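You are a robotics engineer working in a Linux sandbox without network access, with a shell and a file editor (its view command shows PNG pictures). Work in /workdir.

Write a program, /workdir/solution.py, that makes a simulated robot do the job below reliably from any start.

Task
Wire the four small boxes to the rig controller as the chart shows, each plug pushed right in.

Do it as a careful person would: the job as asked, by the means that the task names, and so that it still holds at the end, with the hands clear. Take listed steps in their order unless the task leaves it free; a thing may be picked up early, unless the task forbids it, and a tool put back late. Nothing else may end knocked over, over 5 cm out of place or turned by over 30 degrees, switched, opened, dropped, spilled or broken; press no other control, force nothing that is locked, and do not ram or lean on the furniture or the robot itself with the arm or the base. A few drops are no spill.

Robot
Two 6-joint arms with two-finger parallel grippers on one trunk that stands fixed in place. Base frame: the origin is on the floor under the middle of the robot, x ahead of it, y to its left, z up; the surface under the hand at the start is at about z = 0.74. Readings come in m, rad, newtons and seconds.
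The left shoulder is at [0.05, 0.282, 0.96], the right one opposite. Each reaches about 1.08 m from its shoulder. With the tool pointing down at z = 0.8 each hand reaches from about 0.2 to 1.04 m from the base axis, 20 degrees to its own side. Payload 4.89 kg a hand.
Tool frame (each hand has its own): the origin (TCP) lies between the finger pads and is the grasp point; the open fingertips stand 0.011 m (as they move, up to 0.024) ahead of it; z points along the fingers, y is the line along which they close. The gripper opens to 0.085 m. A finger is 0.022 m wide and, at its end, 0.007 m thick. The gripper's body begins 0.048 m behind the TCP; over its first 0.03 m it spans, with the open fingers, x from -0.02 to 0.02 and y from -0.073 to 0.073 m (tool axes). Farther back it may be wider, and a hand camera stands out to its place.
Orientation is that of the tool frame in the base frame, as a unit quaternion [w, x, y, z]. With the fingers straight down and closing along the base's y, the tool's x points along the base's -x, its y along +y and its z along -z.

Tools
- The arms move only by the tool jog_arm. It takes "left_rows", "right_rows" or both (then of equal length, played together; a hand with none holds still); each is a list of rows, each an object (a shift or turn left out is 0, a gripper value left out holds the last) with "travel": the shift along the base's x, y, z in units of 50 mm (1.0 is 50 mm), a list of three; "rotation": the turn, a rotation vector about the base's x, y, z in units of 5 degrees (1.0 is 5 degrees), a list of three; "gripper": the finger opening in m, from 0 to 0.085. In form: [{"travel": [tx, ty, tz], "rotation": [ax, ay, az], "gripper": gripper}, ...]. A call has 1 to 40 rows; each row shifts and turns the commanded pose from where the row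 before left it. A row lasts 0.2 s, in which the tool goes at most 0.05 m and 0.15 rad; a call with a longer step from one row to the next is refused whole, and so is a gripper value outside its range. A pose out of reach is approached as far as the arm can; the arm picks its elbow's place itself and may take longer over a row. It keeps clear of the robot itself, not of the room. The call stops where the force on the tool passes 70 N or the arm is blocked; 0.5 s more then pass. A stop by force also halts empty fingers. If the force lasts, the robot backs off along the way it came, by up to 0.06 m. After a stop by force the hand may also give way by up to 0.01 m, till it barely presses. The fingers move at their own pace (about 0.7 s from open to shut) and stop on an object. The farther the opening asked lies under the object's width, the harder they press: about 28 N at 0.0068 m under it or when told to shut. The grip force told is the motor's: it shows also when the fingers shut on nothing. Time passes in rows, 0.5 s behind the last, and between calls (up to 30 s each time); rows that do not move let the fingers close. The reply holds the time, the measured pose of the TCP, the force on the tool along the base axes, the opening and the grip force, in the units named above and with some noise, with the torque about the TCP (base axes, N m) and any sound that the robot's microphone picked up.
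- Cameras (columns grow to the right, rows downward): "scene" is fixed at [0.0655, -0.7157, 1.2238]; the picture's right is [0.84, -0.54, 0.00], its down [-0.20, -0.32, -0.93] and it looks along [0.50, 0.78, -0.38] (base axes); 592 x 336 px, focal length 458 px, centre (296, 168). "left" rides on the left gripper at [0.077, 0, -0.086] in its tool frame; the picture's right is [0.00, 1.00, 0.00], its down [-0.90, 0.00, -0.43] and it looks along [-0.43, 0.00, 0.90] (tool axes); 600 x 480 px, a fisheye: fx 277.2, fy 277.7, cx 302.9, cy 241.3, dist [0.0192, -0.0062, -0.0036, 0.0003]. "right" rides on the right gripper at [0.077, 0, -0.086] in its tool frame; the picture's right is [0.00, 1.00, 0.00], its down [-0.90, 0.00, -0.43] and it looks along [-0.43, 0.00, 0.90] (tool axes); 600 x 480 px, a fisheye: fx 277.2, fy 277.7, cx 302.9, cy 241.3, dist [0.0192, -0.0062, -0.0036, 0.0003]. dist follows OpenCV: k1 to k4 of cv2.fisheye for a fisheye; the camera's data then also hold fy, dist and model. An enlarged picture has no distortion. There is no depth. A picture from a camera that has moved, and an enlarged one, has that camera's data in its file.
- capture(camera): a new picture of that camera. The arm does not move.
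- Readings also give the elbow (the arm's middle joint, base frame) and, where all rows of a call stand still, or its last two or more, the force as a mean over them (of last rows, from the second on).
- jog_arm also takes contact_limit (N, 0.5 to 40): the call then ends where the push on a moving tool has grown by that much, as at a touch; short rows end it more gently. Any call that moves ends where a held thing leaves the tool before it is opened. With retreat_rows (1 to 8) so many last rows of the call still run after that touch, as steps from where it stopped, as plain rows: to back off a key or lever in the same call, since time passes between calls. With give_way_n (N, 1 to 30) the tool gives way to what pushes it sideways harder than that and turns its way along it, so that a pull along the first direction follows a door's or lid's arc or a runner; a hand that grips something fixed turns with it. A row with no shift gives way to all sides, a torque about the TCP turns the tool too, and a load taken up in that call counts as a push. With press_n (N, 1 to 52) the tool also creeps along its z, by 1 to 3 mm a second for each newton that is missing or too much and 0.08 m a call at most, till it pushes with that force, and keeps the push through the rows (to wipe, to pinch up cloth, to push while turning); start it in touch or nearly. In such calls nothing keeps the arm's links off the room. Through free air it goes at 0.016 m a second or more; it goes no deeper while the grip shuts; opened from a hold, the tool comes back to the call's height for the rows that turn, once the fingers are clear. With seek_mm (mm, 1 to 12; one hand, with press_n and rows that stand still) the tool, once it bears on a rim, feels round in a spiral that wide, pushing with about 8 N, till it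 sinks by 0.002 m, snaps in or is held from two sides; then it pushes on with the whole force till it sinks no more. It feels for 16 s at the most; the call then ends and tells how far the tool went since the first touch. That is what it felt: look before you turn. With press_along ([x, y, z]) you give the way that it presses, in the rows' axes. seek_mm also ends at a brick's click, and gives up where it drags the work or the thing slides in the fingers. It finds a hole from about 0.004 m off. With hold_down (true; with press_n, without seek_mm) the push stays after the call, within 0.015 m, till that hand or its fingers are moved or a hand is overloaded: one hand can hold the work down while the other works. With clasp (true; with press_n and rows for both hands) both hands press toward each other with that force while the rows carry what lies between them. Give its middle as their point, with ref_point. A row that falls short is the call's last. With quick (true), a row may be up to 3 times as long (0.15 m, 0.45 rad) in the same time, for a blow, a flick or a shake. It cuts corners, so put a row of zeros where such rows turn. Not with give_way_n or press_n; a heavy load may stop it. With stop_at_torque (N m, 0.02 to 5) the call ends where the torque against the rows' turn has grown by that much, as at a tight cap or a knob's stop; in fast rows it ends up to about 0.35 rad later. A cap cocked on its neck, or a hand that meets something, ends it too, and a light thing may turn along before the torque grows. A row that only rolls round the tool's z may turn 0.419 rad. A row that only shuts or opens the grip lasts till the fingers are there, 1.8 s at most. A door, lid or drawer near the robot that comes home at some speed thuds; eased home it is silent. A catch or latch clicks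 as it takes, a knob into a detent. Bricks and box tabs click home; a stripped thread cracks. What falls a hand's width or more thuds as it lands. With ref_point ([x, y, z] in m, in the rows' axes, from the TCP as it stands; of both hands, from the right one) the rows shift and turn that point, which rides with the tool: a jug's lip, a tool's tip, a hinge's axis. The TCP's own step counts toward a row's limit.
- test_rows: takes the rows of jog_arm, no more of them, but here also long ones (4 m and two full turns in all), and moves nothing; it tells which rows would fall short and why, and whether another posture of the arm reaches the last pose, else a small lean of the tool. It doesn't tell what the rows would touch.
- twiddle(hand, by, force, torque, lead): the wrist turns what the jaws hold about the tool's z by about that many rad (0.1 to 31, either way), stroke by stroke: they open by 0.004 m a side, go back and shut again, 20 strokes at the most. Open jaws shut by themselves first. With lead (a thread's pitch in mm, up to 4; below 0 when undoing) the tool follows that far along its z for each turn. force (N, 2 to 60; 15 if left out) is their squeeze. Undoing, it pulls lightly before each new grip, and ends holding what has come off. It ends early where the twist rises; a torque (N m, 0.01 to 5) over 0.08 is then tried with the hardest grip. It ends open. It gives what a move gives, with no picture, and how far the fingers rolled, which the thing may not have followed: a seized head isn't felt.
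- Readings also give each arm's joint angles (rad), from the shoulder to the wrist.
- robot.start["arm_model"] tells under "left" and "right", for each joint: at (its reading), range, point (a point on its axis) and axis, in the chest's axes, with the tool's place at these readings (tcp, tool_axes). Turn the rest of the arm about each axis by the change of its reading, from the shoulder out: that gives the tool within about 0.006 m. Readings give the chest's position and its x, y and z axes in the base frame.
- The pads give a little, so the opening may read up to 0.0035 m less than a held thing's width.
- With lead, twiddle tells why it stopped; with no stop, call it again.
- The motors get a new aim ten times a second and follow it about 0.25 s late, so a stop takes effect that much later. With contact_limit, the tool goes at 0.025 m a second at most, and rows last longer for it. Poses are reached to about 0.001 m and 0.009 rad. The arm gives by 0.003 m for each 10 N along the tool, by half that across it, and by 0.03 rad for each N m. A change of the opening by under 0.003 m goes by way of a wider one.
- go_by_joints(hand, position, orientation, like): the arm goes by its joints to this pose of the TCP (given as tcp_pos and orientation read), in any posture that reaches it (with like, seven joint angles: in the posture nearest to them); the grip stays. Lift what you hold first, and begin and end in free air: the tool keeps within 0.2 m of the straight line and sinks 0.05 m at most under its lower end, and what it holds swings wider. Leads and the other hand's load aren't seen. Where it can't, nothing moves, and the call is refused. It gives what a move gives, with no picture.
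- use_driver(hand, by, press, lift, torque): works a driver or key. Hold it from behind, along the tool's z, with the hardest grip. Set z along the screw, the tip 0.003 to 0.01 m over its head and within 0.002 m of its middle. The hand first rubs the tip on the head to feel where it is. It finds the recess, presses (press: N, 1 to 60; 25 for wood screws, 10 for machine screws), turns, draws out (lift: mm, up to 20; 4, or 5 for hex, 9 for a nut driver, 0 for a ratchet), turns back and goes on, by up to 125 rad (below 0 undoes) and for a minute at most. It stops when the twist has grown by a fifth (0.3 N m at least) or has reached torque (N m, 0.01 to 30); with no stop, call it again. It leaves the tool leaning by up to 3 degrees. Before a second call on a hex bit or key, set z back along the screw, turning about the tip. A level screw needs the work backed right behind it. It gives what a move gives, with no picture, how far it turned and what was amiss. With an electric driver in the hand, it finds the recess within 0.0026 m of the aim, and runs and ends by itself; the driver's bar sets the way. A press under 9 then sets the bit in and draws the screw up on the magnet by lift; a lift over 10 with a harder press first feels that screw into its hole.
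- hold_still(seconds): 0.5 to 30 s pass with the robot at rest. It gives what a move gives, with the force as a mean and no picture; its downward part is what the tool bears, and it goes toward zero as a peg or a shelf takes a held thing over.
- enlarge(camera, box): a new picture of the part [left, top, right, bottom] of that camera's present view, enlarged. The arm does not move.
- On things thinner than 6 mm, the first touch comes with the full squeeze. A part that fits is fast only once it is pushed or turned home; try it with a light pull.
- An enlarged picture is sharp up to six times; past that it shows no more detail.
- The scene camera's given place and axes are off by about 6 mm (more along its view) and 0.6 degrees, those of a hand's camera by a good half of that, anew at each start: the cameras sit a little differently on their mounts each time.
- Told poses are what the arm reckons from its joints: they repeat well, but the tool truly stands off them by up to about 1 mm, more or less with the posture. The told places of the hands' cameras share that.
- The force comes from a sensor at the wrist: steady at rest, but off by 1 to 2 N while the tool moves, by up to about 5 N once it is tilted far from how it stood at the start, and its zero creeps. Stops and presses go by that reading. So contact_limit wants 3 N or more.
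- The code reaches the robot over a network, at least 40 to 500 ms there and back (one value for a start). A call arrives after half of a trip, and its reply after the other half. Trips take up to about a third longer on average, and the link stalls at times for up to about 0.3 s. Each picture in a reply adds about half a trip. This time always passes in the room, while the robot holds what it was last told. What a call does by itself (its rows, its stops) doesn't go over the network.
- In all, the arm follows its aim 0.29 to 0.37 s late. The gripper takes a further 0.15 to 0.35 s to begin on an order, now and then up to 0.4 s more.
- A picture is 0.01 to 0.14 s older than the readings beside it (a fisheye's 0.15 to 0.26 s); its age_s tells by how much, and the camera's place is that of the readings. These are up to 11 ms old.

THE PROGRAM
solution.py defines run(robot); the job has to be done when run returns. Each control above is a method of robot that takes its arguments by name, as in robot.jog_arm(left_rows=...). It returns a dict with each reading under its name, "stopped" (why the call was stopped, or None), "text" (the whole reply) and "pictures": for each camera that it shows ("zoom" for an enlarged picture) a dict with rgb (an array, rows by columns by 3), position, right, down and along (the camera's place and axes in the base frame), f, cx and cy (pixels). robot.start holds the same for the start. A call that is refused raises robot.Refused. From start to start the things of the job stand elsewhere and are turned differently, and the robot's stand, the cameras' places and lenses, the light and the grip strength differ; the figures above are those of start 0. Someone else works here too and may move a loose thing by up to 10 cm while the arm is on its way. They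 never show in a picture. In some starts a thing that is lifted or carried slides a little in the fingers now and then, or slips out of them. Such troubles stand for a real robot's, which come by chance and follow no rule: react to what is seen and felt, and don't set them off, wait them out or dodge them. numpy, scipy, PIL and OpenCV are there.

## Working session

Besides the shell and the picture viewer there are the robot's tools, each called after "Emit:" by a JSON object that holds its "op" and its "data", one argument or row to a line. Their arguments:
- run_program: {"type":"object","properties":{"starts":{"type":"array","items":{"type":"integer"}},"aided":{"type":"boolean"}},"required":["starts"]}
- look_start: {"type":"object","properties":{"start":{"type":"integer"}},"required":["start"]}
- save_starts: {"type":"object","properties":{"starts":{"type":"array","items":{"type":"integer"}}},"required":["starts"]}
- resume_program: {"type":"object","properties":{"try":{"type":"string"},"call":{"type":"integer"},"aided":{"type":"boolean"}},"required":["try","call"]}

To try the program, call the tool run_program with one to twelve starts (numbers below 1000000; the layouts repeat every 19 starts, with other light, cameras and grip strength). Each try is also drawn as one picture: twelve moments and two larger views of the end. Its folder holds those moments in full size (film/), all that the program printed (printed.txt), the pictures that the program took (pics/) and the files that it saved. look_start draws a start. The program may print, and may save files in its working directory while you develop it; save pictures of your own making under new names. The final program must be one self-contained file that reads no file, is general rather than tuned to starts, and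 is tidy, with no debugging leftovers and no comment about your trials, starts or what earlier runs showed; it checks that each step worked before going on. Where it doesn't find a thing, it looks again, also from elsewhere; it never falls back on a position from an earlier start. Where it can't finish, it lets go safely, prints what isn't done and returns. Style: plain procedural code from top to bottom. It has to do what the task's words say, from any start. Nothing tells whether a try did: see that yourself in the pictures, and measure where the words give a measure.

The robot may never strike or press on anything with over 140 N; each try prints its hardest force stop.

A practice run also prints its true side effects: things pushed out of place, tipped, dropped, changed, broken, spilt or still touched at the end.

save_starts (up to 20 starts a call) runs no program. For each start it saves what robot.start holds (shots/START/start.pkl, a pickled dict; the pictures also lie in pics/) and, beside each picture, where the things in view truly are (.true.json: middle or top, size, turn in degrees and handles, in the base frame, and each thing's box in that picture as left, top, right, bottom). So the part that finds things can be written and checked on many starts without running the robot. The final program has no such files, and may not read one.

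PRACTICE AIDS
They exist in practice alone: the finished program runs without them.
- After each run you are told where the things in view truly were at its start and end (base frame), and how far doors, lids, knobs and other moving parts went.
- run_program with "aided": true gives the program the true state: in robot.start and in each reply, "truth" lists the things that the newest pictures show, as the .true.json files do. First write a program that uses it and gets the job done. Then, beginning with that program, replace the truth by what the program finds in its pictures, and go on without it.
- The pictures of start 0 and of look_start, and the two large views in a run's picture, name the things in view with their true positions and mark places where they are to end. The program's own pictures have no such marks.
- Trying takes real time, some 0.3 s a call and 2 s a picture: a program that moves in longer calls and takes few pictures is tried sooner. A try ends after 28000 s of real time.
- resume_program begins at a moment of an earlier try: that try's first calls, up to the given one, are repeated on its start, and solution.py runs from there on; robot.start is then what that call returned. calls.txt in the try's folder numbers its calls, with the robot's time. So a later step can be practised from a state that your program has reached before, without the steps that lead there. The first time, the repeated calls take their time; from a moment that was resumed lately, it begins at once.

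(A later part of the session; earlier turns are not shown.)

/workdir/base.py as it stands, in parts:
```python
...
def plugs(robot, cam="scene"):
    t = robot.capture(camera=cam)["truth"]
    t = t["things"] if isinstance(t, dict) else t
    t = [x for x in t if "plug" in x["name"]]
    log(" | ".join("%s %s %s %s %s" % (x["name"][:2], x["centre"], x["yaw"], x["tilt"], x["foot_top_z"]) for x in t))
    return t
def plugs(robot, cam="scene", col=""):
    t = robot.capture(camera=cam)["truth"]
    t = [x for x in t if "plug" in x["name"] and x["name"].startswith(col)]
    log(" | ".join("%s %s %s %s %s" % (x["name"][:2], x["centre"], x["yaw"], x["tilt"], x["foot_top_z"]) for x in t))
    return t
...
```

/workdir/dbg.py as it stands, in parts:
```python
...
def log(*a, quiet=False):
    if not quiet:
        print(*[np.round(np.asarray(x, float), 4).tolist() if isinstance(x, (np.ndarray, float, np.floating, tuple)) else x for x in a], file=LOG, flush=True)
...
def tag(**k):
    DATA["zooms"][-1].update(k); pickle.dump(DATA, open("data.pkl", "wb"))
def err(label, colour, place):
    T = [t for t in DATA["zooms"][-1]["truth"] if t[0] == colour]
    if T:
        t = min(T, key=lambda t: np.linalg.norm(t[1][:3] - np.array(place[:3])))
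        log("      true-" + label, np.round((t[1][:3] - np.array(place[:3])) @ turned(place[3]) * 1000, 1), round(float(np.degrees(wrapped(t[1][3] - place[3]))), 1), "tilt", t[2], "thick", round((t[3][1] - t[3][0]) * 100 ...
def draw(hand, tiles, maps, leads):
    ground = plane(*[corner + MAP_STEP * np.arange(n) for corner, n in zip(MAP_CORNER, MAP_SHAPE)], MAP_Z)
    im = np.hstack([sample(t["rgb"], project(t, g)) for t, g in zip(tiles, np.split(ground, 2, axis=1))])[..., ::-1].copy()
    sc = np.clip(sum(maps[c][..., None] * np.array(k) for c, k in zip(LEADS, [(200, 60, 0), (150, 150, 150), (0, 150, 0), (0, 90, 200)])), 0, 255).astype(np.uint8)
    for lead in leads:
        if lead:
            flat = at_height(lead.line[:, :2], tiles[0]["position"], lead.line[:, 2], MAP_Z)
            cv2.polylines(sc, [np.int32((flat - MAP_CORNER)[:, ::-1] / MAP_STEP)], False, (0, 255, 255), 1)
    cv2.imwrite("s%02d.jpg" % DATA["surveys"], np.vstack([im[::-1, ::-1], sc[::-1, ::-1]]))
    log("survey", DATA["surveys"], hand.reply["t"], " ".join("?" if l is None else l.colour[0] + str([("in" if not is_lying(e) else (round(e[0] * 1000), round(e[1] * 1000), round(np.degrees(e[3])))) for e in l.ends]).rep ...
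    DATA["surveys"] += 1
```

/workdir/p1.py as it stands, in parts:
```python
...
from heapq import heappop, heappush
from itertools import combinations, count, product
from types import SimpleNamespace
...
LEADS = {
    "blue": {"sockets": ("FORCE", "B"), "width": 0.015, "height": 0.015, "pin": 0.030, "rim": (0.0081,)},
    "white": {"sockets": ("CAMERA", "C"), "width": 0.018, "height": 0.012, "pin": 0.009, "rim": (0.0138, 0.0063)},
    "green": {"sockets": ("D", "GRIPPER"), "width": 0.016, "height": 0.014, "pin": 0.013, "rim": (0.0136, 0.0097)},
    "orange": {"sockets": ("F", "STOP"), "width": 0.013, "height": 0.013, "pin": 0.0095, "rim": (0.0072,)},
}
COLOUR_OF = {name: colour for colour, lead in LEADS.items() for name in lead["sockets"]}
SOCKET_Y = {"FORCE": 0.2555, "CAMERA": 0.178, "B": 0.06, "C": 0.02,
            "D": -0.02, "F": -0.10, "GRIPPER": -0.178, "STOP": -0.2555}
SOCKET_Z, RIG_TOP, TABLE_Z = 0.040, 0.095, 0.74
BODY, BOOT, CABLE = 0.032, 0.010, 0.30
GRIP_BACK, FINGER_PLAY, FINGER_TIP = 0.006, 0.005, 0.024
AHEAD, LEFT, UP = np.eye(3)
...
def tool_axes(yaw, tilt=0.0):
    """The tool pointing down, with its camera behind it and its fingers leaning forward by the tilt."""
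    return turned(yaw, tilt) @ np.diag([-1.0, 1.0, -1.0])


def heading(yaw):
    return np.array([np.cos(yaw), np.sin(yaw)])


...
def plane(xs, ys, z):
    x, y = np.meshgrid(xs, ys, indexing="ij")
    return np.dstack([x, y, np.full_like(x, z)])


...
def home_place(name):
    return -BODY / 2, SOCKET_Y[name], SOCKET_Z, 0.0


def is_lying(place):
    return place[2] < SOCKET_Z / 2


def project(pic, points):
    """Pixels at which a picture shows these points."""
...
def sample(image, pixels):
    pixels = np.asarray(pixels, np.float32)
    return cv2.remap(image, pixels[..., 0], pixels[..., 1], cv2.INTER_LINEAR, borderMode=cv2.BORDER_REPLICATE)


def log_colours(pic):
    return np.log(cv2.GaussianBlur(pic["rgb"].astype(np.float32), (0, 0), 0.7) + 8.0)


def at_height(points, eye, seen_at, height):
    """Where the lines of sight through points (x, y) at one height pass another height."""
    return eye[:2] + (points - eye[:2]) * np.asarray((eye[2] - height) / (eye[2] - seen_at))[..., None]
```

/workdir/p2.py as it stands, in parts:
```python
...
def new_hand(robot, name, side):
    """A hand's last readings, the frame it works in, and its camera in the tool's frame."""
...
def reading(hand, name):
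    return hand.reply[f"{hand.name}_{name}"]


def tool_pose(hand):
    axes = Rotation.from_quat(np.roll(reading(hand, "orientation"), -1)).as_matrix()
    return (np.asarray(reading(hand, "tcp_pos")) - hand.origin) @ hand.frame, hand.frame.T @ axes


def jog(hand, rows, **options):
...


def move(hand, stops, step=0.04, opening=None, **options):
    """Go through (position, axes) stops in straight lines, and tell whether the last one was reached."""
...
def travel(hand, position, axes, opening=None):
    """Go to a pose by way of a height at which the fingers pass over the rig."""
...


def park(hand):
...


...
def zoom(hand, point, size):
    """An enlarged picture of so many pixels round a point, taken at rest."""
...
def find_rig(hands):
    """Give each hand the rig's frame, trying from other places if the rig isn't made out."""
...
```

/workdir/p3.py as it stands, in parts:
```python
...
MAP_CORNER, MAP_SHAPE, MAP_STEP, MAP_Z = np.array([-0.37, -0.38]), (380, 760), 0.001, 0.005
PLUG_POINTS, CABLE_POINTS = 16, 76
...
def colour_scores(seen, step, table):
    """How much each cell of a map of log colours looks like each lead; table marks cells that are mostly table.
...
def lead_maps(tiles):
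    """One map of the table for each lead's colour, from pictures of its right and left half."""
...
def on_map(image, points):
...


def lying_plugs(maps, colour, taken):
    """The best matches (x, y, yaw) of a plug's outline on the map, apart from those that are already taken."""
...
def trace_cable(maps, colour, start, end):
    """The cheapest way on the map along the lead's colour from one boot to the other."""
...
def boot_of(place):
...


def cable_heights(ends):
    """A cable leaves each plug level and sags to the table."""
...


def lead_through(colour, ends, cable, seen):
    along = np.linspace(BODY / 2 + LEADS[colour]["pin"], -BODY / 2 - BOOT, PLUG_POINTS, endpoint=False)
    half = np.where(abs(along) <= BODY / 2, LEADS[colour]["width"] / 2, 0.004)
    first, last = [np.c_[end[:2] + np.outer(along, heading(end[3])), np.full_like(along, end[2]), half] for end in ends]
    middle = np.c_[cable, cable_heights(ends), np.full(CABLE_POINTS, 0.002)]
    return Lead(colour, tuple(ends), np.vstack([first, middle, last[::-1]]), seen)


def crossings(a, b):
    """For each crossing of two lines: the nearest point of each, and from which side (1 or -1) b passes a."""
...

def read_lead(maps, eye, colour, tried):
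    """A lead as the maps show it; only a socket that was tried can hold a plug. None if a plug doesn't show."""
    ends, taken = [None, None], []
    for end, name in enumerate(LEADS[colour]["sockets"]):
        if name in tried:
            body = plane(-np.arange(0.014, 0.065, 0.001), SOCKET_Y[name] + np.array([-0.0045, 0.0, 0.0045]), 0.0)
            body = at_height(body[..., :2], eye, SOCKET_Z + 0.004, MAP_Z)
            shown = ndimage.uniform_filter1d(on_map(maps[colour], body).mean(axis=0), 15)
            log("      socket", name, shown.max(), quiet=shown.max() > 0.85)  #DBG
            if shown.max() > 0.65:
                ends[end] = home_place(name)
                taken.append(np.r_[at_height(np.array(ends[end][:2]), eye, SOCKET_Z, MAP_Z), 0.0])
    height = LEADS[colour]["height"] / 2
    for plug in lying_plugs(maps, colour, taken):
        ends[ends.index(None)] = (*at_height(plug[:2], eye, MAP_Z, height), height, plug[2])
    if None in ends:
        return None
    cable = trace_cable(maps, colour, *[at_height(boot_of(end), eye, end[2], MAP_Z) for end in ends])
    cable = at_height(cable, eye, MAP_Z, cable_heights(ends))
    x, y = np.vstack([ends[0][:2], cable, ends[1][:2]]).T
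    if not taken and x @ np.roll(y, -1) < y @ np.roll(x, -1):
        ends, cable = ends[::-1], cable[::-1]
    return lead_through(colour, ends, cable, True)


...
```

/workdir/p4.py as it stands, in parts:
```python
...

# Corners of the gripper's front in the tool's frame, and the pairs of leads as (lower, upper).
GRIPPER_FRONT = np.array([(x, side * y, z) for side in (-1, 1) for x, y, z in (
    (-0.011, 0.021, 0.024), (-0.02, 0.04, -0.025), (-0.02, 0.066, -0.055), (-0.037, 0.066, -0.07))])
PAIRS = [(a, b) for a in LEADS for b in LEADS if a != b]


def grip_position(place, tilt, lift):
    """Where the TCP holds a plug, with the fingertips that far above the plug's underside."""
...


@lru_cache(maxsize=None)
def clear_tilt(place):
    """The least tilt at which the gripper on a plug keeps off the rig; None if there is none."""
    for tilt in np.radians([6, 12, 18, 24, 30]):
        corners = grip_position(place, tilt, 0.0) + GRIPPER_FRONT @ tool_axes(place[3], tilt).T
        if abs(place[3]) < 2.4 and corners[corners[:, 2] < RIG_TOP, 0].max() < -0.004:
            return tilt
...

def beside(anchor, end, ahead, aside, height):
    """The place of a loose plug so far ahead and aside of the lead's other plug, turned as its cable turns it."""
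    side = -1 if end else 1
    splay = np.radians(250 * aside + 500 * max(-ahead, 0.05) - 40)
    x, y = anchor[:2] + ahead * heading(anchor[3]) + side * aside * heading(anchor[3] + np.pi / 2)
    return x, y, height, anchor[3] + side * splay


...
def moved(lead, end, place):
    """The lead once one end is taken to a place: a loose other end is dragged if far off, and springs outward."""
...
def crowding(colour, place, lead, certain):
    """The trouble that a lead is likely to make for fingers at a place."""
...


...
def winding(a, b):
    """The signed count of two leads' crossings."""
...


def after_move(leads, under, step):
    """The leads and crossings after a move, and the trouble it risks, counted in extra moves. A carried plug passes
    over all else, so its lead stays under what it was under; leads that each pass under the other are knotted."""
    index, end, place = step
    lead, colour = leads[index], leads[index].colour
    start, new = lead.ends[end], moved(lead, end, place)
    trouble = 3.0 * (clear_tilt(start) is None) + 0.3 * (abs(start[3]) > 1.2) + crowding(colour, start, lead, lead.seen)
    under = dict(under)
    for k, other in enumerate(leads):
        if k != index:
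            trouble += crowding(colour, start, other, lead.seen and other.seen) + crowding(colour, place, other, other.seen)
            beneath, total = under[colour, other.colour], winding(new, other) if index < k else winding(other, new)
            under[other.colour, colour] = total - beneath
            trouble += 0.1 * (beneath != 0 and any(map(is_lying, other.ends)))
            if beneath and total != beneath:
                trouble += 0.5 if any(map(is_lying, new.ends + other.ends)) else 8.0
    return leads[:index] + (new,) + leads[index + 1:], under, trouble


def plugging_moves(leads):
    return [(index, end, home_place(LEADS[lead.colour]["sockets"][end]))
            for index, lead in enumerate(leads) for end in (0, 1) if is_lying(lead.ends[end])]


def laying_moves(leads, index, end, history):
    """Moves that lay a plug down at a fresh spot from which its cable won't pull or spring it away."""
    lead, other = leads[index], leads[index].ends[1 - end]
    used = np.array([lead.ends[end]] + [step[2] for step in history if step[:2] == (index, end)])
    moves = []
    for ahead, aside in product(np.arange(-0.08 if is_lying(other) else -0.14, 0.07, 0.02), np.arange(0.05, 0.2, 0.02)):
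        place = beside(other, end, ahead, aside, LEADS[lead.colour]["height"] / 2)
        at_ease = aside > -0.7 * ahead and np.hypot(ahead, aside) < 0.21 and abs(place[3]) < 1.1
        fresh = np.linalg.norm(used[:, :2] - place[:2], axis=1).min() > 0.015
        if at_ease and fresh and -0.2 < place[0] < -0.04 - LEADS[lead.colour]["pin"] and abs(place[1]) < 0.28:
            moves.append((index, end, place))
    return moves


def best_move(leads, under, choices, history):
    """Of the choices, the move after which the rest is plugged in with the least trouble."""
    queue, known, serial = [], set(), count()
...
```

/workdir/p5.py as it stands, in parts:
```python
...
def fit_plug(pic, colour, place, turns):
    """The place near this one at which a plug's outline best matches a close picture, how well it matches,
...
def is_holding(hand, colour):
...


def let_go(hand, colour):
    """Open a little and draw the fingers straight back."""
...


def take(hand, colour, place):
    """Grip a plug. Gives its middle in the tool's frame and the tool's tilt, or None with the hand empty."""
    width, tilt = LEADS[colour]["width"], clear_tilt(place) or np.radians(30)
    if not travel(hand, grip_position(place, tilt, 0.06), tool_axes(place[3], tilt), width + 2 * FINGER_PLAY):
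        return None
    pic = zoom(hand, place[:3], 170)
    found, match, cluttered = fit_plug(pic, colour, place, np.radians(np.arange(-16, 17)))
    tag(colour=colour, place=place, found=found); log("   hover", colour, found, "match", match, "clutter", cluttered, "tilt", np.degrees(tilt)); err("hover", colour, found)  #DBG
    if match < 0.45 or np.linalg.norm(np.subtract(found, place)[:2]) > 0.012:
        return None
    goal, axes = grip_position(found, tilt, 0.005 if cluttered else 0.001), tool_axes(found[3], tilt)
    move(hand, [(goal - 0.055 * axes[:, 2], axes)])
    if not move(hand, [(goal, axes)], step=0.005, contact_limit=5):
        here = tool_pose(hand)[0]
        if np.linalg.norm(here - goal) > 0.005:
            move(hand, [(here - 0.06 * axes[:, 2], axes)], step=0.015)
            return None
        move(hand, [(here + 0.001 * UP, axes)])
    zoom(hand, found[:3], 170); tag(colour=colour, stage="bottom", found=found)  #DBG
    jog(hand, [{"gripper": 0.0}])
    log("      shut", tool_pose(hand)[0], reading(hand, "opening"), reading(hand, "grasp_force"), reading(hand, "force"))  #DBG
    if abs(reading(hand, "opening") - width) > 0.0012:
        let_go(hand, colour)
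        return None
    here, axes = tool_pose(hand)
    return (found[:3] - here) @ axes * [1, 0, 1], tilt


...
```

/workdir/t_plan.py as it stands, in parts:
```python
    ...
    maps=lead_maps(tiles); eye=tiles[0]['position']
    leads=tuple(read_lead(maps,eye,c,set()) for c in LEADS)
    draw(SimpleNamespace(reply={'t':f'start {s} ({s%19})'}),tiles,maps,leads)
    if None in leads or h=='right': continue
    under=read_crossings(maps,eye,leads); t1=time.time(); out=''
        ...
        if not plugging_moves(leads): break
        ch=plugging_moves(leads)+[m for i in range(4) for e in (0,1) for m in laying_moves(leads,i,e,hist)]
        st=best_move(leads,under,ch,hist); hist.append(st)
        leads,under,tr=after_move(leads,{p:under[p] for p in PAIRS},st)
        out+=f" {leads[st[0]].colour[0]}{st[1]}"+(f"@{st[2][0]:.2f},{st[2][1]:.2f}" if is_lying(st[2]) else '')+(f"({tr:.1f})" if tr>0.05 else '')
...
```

View /workdir/v/a.png

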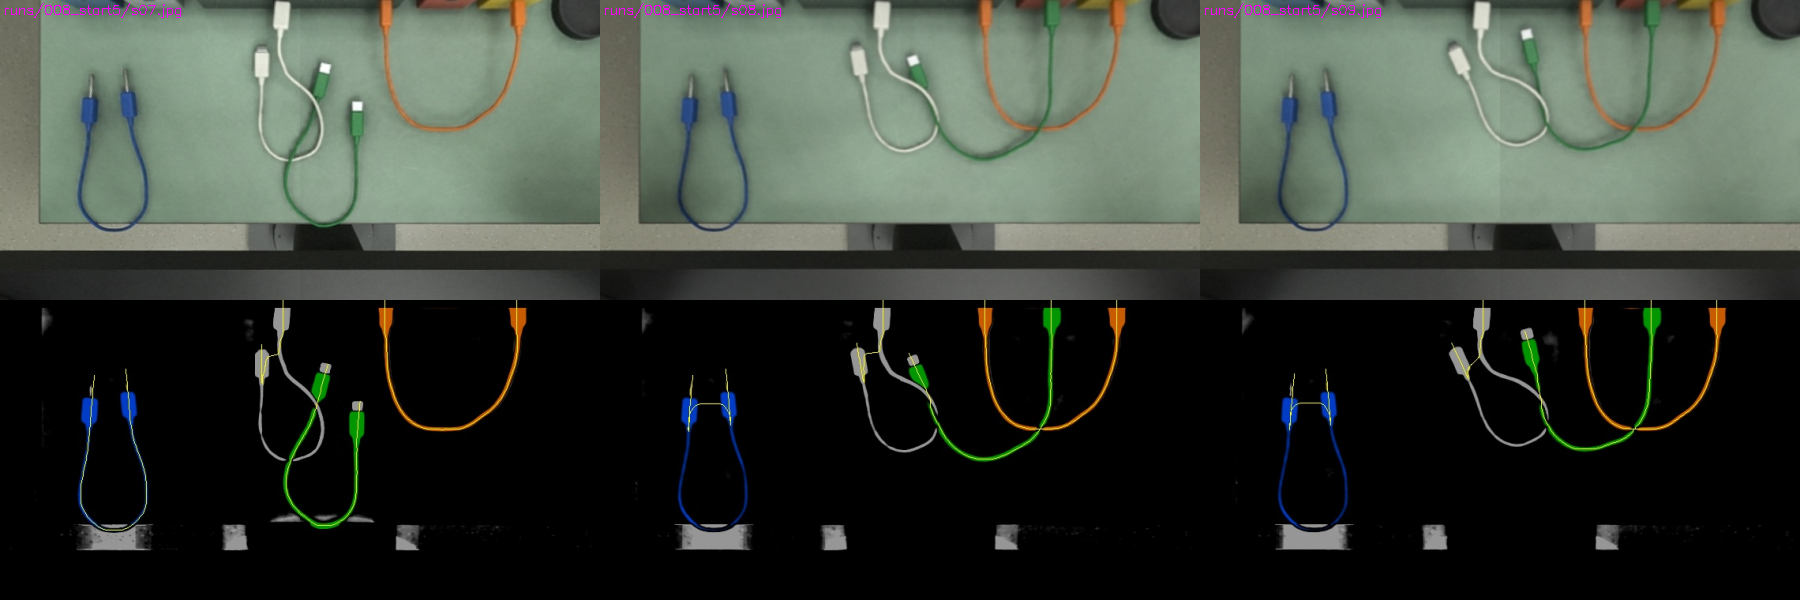

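```bash
cd /workdir && mkdir -p old && cp p*.py dbg.py old/ && python - <<'EOF'
s=open('p3.py').read()
# least-bending cable next to the other cable helpers
s=s.replace('''def lead_through(colour''','''def bent_cable(ends):
    """The way of least bending that a cable can take between two plugs."""
    share, orders = (np.arange(CABLE_POINTS - 1) + 0.5) / (CABLE_POINTS - 1), np.arange(1, 6)
    even_turn = ends[0][3] + np.pi + (np.pi + ends[1][3] - ends[0][3]) * share
    waves, bends = np.sin(np.pi * np.outer(share, orders)) / orders, np.zeros(len(orders))
    first, last = [boot_of(end) for end in ends]
    for _ in range(5):
        steps = CABLE / len(share) * heading(even_turn + waves @ bends)
        slopes, miss = np.array([-steps[1], steps[0]]) @ waves, last - first - steps.sum(axis=1)
        bends = slopes.T @ np.linalg.solve(slopes @ slopes.T + 1e-6 * np.eye(2), slopes @ bends + miss)
    return np.cumsum(np.vstack([first, steps.T]), axis=0)


def lead_through(colour''')
a=s.index('def read_lead')
s=s[:a]+'''def read_lead(maps, eye, colour, filled):
    """A lead as the maps show it, or None if a plug doesn't show. A cable that can't be followed is guessed."""
    ends, taken = [None, None], []
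    for end, name in enumerate(LEADS[colour]["sockets"]):
        if name in filled:
            body = plane(-np.arange(0.014, 0.065, 0.001), SOCKET_Y[name] + np.array([-0.0045, 0.0, 0.0045]), 0.0)
            body = at_height(body[..., :2], eye, SOCKET_Z + 0.004, MAP_Z)
            shown = ndimage.uniform_filter1d(on_map(maps[colour], body).mean(axis=0), 15)
            log("      socket", name, shown.max(), quiet=shown.max() > 0.85)  #DBG
            if shown.max() > 0.55:
                ends[end] = home_place(name)
                taken.append(np.r_[at_height(np.array(ends[end][:2]), eye, SOCKET_Z, MAP_Z), 0.0])
    height = LEADS[colour]["height"] / 2
    for plug in lying_plugs(maps, colour, taken):
        ends[ends.index(None)] = (*at_height(plug[:2], eye, MAP_Z, height), height, plug[2])
    if None in ends:
        return None
    cable = trace_cable(maps, colour, *[at_height(boot_of(end), eye, end[2], MAP_Z) for end in ends])
    cable = at_height(cable, eye, MAP_Z, cable_heights(ends))
    x, y = np.vstack([ends[0][:2], cable, ends[1][:2]]).T
    if not taken and x @ np.roll(y, -1) < y @ np.roll(x, -1):
        ends, cable = ends[::-1], cable[::-1]
    seen = abs(np.linalg.norm(np.diff(cable, axis=0), axis=1).sum() - CABLE) < 0.035
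    return lead_through(colour, ends, cable if seen else bent_cable(ends), seen)


def read_crossings(maps, eye, leads):
    """For each lead, the signed count of its passes under each other lead; the upper line is raised there."""
    under = dict.fromkeys(permutations(leads, 2), 0)
    for a, b in combinations(leads.values(), 2):
        flat = [at_height(lead.line[:, :2], eye, lead.line[:, 2], MAP_Z) for lead in (a, b)]
        for i, j, side in crossings(*flat):
            shown = []
            for lead, line, k in zip((a, b), flat, (i, j)):
                on_plug = min(k, len(line) - 1 - k) < PLUG_POINTS
                shown.append(max(on_map(maps[lead.colour], [(flat[0][i] + flat[1][j]) / 2])[0], 0.35 * on_plug))
            (top, k), (low, n) = ((a, i), (b, j)) if shown[0] > shown[1] else ((b, j), (a, i))
            under[low.colour, top.colour] += side if top is a else -side
            log("   cross", top.colour, k, "over", low.colour, n, side if top is a else -side, np.array(shown))  #DBG
            draped = low.line[n, 2:].sum() + 0.002 - 0.15 * np.linalg.norm(top.line[:, :2] - top.line[k, :2], axis=1)
            top.line[:, 2] = np.maximum(top.line[:, 2], draped)
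    return under


def survey(hand, filled):
    """The leads by colour and their crossings, seen from above; from other places too if one isn't made out."""
    views = []
    for x, y, z in ((-0.06, 0.0, 0.415), (0.0, 0.1, 0.45), (-0.1, -0.1, 0.45)):
        travel(hand, [x, y, z], tool_axes(0.0))
        tiles = [zoom(hand, [-0.17, side * 0.175, 0.0], 220 + int(300 * abs(y))) for side in (-1, 1)]
        maps, eye = lead_maps(tiles), tiles[0]["position"]
        leads = {colour: lead for colour in LEADS if (lead := read_lead(maps, eye, colour, filled))}
        draw(hand, tiles, maps, leads)  #DBG
        views.append((leads, read_crossings(maps, eye, leads)))
        if sum(lead.seen for lead in leads.values()) == len(LEADS):
            break
    return max(views, key=lambda view: sum(2 + lead.seen for lead in view[0].values()))
'''
open('p3.py','w').write(s)

s=open('p1.py').read()
s=s.replace("combinations, count, product","combinations, count, permutations, product")
open('p1.py','w').write(s)

s=open('p4.py').read()
s=s.replace("# Corners of the gripper's front in the tool's frame, and the pairs of leads as (lower, upper).","# Corners of the gripper's front in the tool's frame.")
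s=s.replace("PAIRS = [(a, b) for a in LEADS for b in LEADS if a != b]\n","")
a=s.index('@lru_cache(maxsize=None)\ndef foreseen'); b=s.index('def beside')
s=s[:a]+'''@lru_cache(maxsize=None)
def foreseen(colour, ends):
    return lead_through(colour, ends, bent_cable(ends), False)


'''+s[b:]
a=s.index('def after_move')
s=s[:a]+'''def after_move(leads, under, step):
    """The leads and crossings after a move, and the trouble it risks, counted in extra moves. A carried plug passes
    over all else, so its lead stays under what it was under; leads that each pass under the other are knotted."""
    colour, end, place = step
    lead, under = leads[colour], dict(under)
    start, new = lead.ends[end], moved(lead, end, place)
    trouble = 3.0 * (clear_tilt(start) is None) + 0.3 * (abs(start[3]) > 1.2) + crowding(colour, start, lead, lead.seen)
    for other in leads.values():
        if other is not lead:
            trouble += crowding(colour, start, other, lead.seen and other.seen) + crowding(colour, place, other, other.seen)
            beneath = under[colour, other.colour]
            above = under[other.colour, colour] = winding(new, other) + beneath
            trouble += 0.1 * (beneath != 0 and any(map(is_lying, other.ends)))
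            if beneath and above:
                trouble += 0.5 if any(map(is_lying, new.ends + other.ends)) else 8.0
    return {**leads, colour: new}, under, trouble


def plugging_moves(leads):
    """Moves, as (colour, end, place), that take a loose plug to its socket."""
    return [(colour, end, home_place(name)) for colour, lead in leads.items()
            for end, name in enumerate(LEADS[colour]["sockets"]) if is_lying(lead.ends[end])]


def laying_moves(lead, end, history):
    """Moves that lay a plug down at a fresh spot from which its cable won't pull or spring it away."""
    other = lead.ends[1 - end]
    used = np.array([lead.ends[end]] + [step[2] for step in history if step[:2] == (lead.colour, end)])
    moves = []
    for ahead, aside in product(np.arange(-0.08 if is_lying(other) else -0.14, 0.07, 0.02), np.arange(0.05, 0.2, 0.02)):
        place = beside(other, end, ahead, aside, LEADS[lead.colour]["height"] / 2)
        at_ease = aside > -0.7 * ahead and np.hypot(ahead, aside) < 0.21 and abs(place[3]) < 1.1
        fresh = np.linalg.norm(used[:, :2] - place[:2], axis=1).min() > 0.015
        if at_ease and fresh and -0.2 < place[0] < -0.04 - LEADS[lead.colour]["pin"] and abs(place[1]) < 0.28:
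            moves.append((lead.colour, end, place))
    return moves


def best_move(leads, under, choices, history):
    """Of the choices, the move after which the rest is plugged in with the least trouble; None if there is none."""
    queue, known, serial = [], set(), count()
    repeats = Counter(step[:2] for step in history)
    for step in choices:
        colour, end, place = step
        *state, trouble = after_move(leads, under, step)
        if is_lying(place):
            trouble += 1.0 if is_lying(leads[colour].ends[end]) else 2.5
        heappush(queue, (1.05 * trouble + 0.1 * repeats[colour, end], -next(serial), step, *state))
    while queue:
        cost, _, first, leads, under = heappop(queue)
        key = (*leads.values(), *under.values())
        if key not in known:
            known.add(key)
            if not plugging_moves(leads):
                log("   plan", len(known), "cost", cost)  #DBG
                return first
            for step in plugging_moves(leads):
                *state, trouble = after_move(leads, under, step)
                heappush(queue, (cost + trouble, -next(serial), first, *state))
    return None
'''
open('p4.py','w').write(s)

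s=open('p5.py').read()
a=s.index('def take(')
s=s[:a]+'''def take(hand, colour, place, tries):
    """Grip a plug, leaning differently at each try. Gives the plug's middle in the tool's frame and the tool's tilt,
    or None with the hand empty."""
    width = LEADS[colour]["width"]
    tilt = min((clear_tilt(place) or np.inf) + np.radians(4) * (tries % 3), np.radians(30))
    if not travel(hand, grip_position(place, tilt, 0.06), tool_axes(place[3], tilt), width + 2 * FINGER_PLAY):
        return None
    pic = zoom(hand, place[:3], 170)
    found, match, cluttered = fit_plug(pic, colour, place, np.radians(np.arange(-16, 17)))
    tag(colour=colour, place=place, found=found); log("   hover", colour, found, "match", match, "clutter", cluttered, "tilt", np.degrees(tilt)); err("hover", colour, found)  #DBG
    if match < 0.45 or np.linalg.norm(np.subtract(found, place)[:2]) > 0.012:
        return None
    goal, axes = grip_position(found, tilt, 0.005 if cluttered else 0.001), tool_axes(found[3], tilt)
    move(hand, [(goal - 0.055 * axes[:, 2], axes)])
    if not move(hand, [(goal, axes)], step=0.005, contact_limit=5):
        here = tool_pose(hand)[0]
        if np.linalg.norm(here - goal) > 0.005:
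            move(hand, [(here - 0.06 * axes[:, 2], axes)], step=0.015)
            return None
        move(hand, [(here + 0.001 * UP, axes)])
    jog(hand, [{"gripper": 0.0}])
    log("      shut", tool_pose(hand)[0], reading(hand, "opening"), reading(hand, "grasp_force"), reading(hand, "force"))  #DBG
    if abs(reading(hand, "opening") - width) > 0.001:
        let_go(hand, colour)
        return None
    here, axes = tool_pose(hand)
    return (found[:3] - here) @ axes * [1, 0, 1], tilt


def carry(hand, grip, place):
    """Lift the plug over the other leads and bring it down at a place; stop if it is lost or its cable pulls."""
    middle, tilt = grip
    here, axes = tool_pose(hand)
    next_axes = tool_axes(place[3], tilt)
    goal = place[:3] - next_axes @ middle
    height = max(0.066 - (axes @ middle)[2], here[2])
    stops = [(here + axes[:, 2] * (height - here[2]) / axes[2, 2], axes), (np.r_[goal[:2], height], next_axes)]
    return move(hand, stops + [(goal, next_axes)], step=0.02, contact_limit=6)


def lay_down(hand, colour, grip, spots):
    """Lay the plug at the first of these spots that it can be brought to, and let go."""
    for spot in spots:
        if not is_holding(hand, colour):
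            break
        carry(hand, grip, spot)
        here, axes = tool_pose(hand)
        if is_lying(here + axes @ grip[0]):
            break
    let_go(hand, colour)


def draw_out(hand, colour):
    """Pull the held plug straight back until its pin is clear of the rig."""
    here, axes = tool_pose(hand)
    clear = min(here[0], -BODY - LEADS[colour]["pin"] - 0.005)
    move(hand, [(np.r_[clear, here[1:]], axes)], step=0.005, contact_limit=40)


def press_home(hand):
    """Press the held plug firmly into the socket that it has entered; tell whether it snapped."""
    return "snap" in jog(hand, [{}] * 15, press_n=35, press_along=hand.frame[:, 0].tolist())["text"]


def push_in(hand, name, grip):
    """Bring the held plug to its socket, feel it in and press it; tell whether it snapped or went all the way."""
    middle, tilt = grip
    pin, axes = LEADS[COLOUR_OF[name]]["pin"], tool_axes(0.0, tilt)
    x, y, z, yaw = home_place(name)
    home = (x, y, z) - axes @ middle
    if not carry(hand, grip, (x - pin - 0.012, y, z, yaw)):
        return False
    zoom(hand, tool_pose(hand)[0] + axes @ middle + 0.01 * AHEAD, 170); tag(colour=COLOUR_OF[name], stage="pre", name=name, grip=grip); err("held", COLOUR_OF[name], (*(tool_pose(hand)[0] + axes @ middle), 0.0))  #DBG
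    move(hand, [(home - (pin + 0.003) * AHEAD, axes)], step=0.005, contact_limit=5)
    if not is_holding(hand, COLOUR_OF[name]):
        return False
    snapped = "snap" in jog(hand, [{}] * 3, press_n=20, seek_mm=5, press_along=hand.frame[:, 0].tolist())["text"]
    log("      short", (home - tool_pose(hand)[0]) * 1000)  #DBG
    if not snapped and home[0] - tool_pose(hand)[0][0] < pin - 0.004:
        snapped = press_home(hand)
        log("      short", (home - tool_pose(hand)[0]) * 1000)  #DBG
    return snapped or abs(home[0] - tool_pose(hand)[0][0]) < 0.002


def seen_gap(hand, name):
    """How far the plug in a socket stands off the rig, by its rear edge as seen from straight above;
    None if no plug shows there."""
    colour, step = COLOUR_OF[name], 0.00025
    travel(hand, [0.042, SOCKET_Y[name], 0.165], tool_axes(0.0))
    pic = zoom(hand, [-BODY, SOCKET_Y[name], SOCKET_Z], 140)
    along, across = np.arange(-0.09, 0.0, step), np.arange(-0.04, 0.04, step)
    ground = plane(along, SOCKET_Y[name] + across, SOCKET_Z + 0.002)
    score = colour_scores(sample(log_colours(pic), project(pic, ground)), step, ground[..., 0] < -0.01)[colour]
    shoulders = score[:, (abs(across) > 0.0045) & (abs(across) < LEADS[colour]["width"] / 2)].mean(axis=1)
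    gaps = -BODY - along + 0.0005
    rise = np.correlate(shoulders, np.repeat([-1, 1], 24) / 24, "same")
    rise[(gaps < -0.003) | (gaps > LEADS[colour]["pin"] - 0.002)] = 0.0
    tag(colour=colour, place=home_place(name)); log("   gap", name, [round(gaps[rise.argmax()] * 1000, 2), 0], "match", rise.max()); err("home", colour, home_place(name))  #DBG
    return gaps[rise.argmax()] if rise.max() > 0.45 else None


def note_socket(hand, name, filled):
    """Note whether a socket holds its plug, and with it the gap that shows while that plug is right in."""
    gap = seen_gap(hand, name)
    if gap is None:
        filled.pop(name, None)
    else:
        filled[name] = min(gap, 0.001)


def make_move(hand, leads, under, step, history, filled):
    """Take a plug to its socket or to a spot on the table. One that won't go in is laid down for a fresh grip."""
    colour, end, place = step
    name, start = LEADS[colour]["sockets"][end], leads[colour].ends[end]
    grip = take(hand, colour, start, sum(earlier[:2] == step[:2] for earlier in history))
    if grip is None:
        return
    if is_lying(place):
        if not is_lying(start):
            draw_out(hand, colour)
        lay_down(hand, colour, grip, [place, start] if is_lying(start) else [place])
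    elif push_in(hand, name, grip):
        let_go(hand, colour)
    else:
        draw_out(hand, colour)
        aside = best_move(leads, under, laying_moves(leads[colour], end, history), history)
        lay_down(hand, colour, grip, [aside[2], start] if aside else [start])
    if not (is_lying(start) and is_lying(place)):
        note_socket(hand, name, filled)


# ---------------------------------------------------------------- the job

def hand_for(hands, colour):
    """The hand on a lead's side of the rig, with the other one out of its way."""
    hand, other = hands if SOCKET_Y[LEADS[colour]["sockets"][0]] > 0 else hands[::-1]
    park(other)
    return hand


def check_sockets(hands, filled, tries):
    """Look at each plug closely and press home any that has crept out. Gives the sockets that weren't in order."""
    amiss = []
    for colour, lead in LEADS.items():
        hand = hand_for(hands, colour)
        for name in lead["sockets"]:
            gap = seen_gap(hand, name)
            if gap is None or name not in filled or gap > filled[name] + 0.0007:
                amiss.append(name)
                log("RESEAT", name)  #DBG
                if gap is not None and take(hand, colour, (-BODY / 2 - gap, *home_place(name)[1:]), tries):
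                    press_home(hand)
                    let_go(hand, colour)
                    note_socket(hand, name, filled)
                elif gap is None:
                    filled.pop(name, None)
    return amiss


def wire(hands, filled):
    """Move plugs until all eight are seen to be right in. Gives the sockets for which that isn't so."""
    hand, history, checks = hands[1], [], 0
    while checks < 5:
        leads, under = survey(hand, filled)
        choices = plugging_moves(leads)
        if choices and len(history) < 40:
            for lead, end in product(leads.values(), (0, 1)):
                choices += laying_moves(lead, end, history)
            step = best_move(leads, under, choices, history)
            log("MOVE", step[0], step[1], step[2] if is_lying(step[2]) else "in")  #DBG
            hand = hand_for(hands, step[0])
            make_move(hand, leads, under, step, history, filled)
            history.append(step)
        else:
            amiss = check_sockets(hands, filled, checks)
            hand, checks = hands[1], checks + 1
            if not amiss:
                break
    return amiss


def run(robot):
    hands, filled = [new_hand(robot, "left", 1), new_hand(robot, "right", -1)], {}
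    try:
        if not find_rig(hands):
            print("Not done: the rig wasn't found, so nothing is wired.")
        elif amiss := wire(hands, filled):
            print("Not done: no plug is seen to be right in at", ", ".join(amiss))
        else:
            print("Done: all eight plugs are right in.")
    except robot.Refused as refusal:
        print(f"Not done: a call was refused ({refusal}). Still empty:", [name for name in SOCKET_Y if name not in filled])
        for hand in hands:
            jog(hand, [{"gripper": min(reading(hand, "opening") + 0.008, 0.085)}])
    for hand in hands:
        park(hand)
'''
open('p5.py','w').write(s)

s=open('dbg.py').read()
s=s.replace("""    for lead in leads:
        if lead:""","""    for lead in leads.values():
        if lead:""").replace("""" ".join("?" if l is None""","""" ".join("?" if l is None""").replace('for l in leads))','for l in map(leads.get, LEADS)))').replace('"L%d" %','("L%d" if l.seen else "UNSEEN%d") %')
open('dbg.py','w').write(s)
s=open('t_plan.py').read()
s=s.replace("leads=tuple(read_lead(maps,eye,c,set()) for c in LEADS)","leads={c:l for c in LEADS if (l:=read_lead(maps,eye,c,set()))}").replace("None in leads","len(leads)<4").replace("for i in range(4) for e in (0,1) for m in laying_moves(leads,i,e,hist)","for l in leads.values() for e in (0,1) for m in laying_moves(l,e,hist)").replace("{p:under[p] for p in PAIRS}","under")
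open('t_plan.py','w').write(s)
EOF
python build.py; python t_plan.py | grep "==>\|UNSEEN\|?"
```

```text
920 lines
   ==>  o0@-0.13,-0.25 g1 g0 w1 b1 w0(0.1) b0 o0 o1 [1.2, 0.1, 0.1, 0.1, 0.1, 0.1, 0.0, 0.1, 0.0] 2.4 4.0
   ==>  w0@-0.17,0.08 g1 b1 b0 g0(0.1) o0 o1 w0 w1 [1.1, 0.0, 0.0, 0.0, 0.1, 0.0, 0.0, 0.1, 0.0] 2.4 2.5
   ==>  g1@-0.06,-0.04 o0 o1 g1 g0 w1(0.1) b1(0.1) w0(0.2) b0 [1.4, 0.3, 0.3, 0.4, 0.3, 0.3, 0.2, 0.2, 0.0] 2.3 2.3
   ==>  o0@-0.13,-0.11(0.3) b0@-0.18,0.25 g1 o1(0.1) w1 b1 w0(0.1) o0(0.1) g0(0.1) b0(0.3) [3.7, 1.7, 0.6, 0.6, 0.6, 0.6, 0.6, 0.6, 0.4, 0.4] 2.3 5.8
   ==>  o0@-0.05,-0.24 w1 b1 g1 g0 w0(0.7) b0(0.3) o0 o1 [2.1, 1.0, 1.0, 1.0, 1.0, 1.1, 0.3, 0.1, 0.0] 2.0 3.8
   ==>  g0@-0.17,0.02(0.2) o0@-0.20,-0.19(0.2) b1 b0 o1 w0(0.3) w1 g0 g1 o0 [3.6, 1.5, 0.3, 0.3, 0.3, 0.3, 0.0, 0.1, 0.0, 0.1] 2.2 5.8
   ==>  o1 o0 b0 g1(0.1) g0 w1 b1 w0 [0.1, 0.1, 0.1, 0.1, 0.0, 0.0, 0.0, 0.0] 2.3 0.6
   ==>  b1@-0.19,0.02(0.4) g0@-0.16,-0.05(0.1) w0 w1 o1(1.2) g1(0.1) o0(0.9) b1 b0(0.3) g0 [6.3, 3.7, 2.6, 2.6, 2.6, 1.3, 1.3, 0.4, 0.3, 0.1] 2.3 13.7
   ==>  o1@-0.10,-0.25(0.1) w1 b1 g1 w0(1.0) b0 o1(0.1) g0(0.1) o0(0.1) [2.5, 1.3, 1.3, 1.3, 1.3, 0.3, 0.4, 0.2, 0.1] 2.4 5.4
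   ==>  g1@-0.09,-0.19(0.1) b0 o0(0.2) g0(0.1) w1(0.1) b1(0.4) w0 g1(0.1) o1 [2.1, 1.0, 1.0, 0.8, 0.7, 0.6, 0.1, 0.2, 0.0] 2.5 3.7
   ==>  b1@-0.20,-0.04 o1@-0.14,-0.26 w1 b0 g0 g1 o0(0.2) o1 b1(0.3) w0 [3.0, 1.5, 0.5, 0.5, 0.5, 0.5, 0.5, 0.4, 0.4, 0.0] 1.9 4.9
   ==>  b1@-0.08,0.23 o1 o0 g1 g0 w1 w0 b1 b0 [1.1, 0.0, 0.0, 0.0, 0.0, 0.0, 0.0, 0.1, 0.0] 2.0 2.3
```

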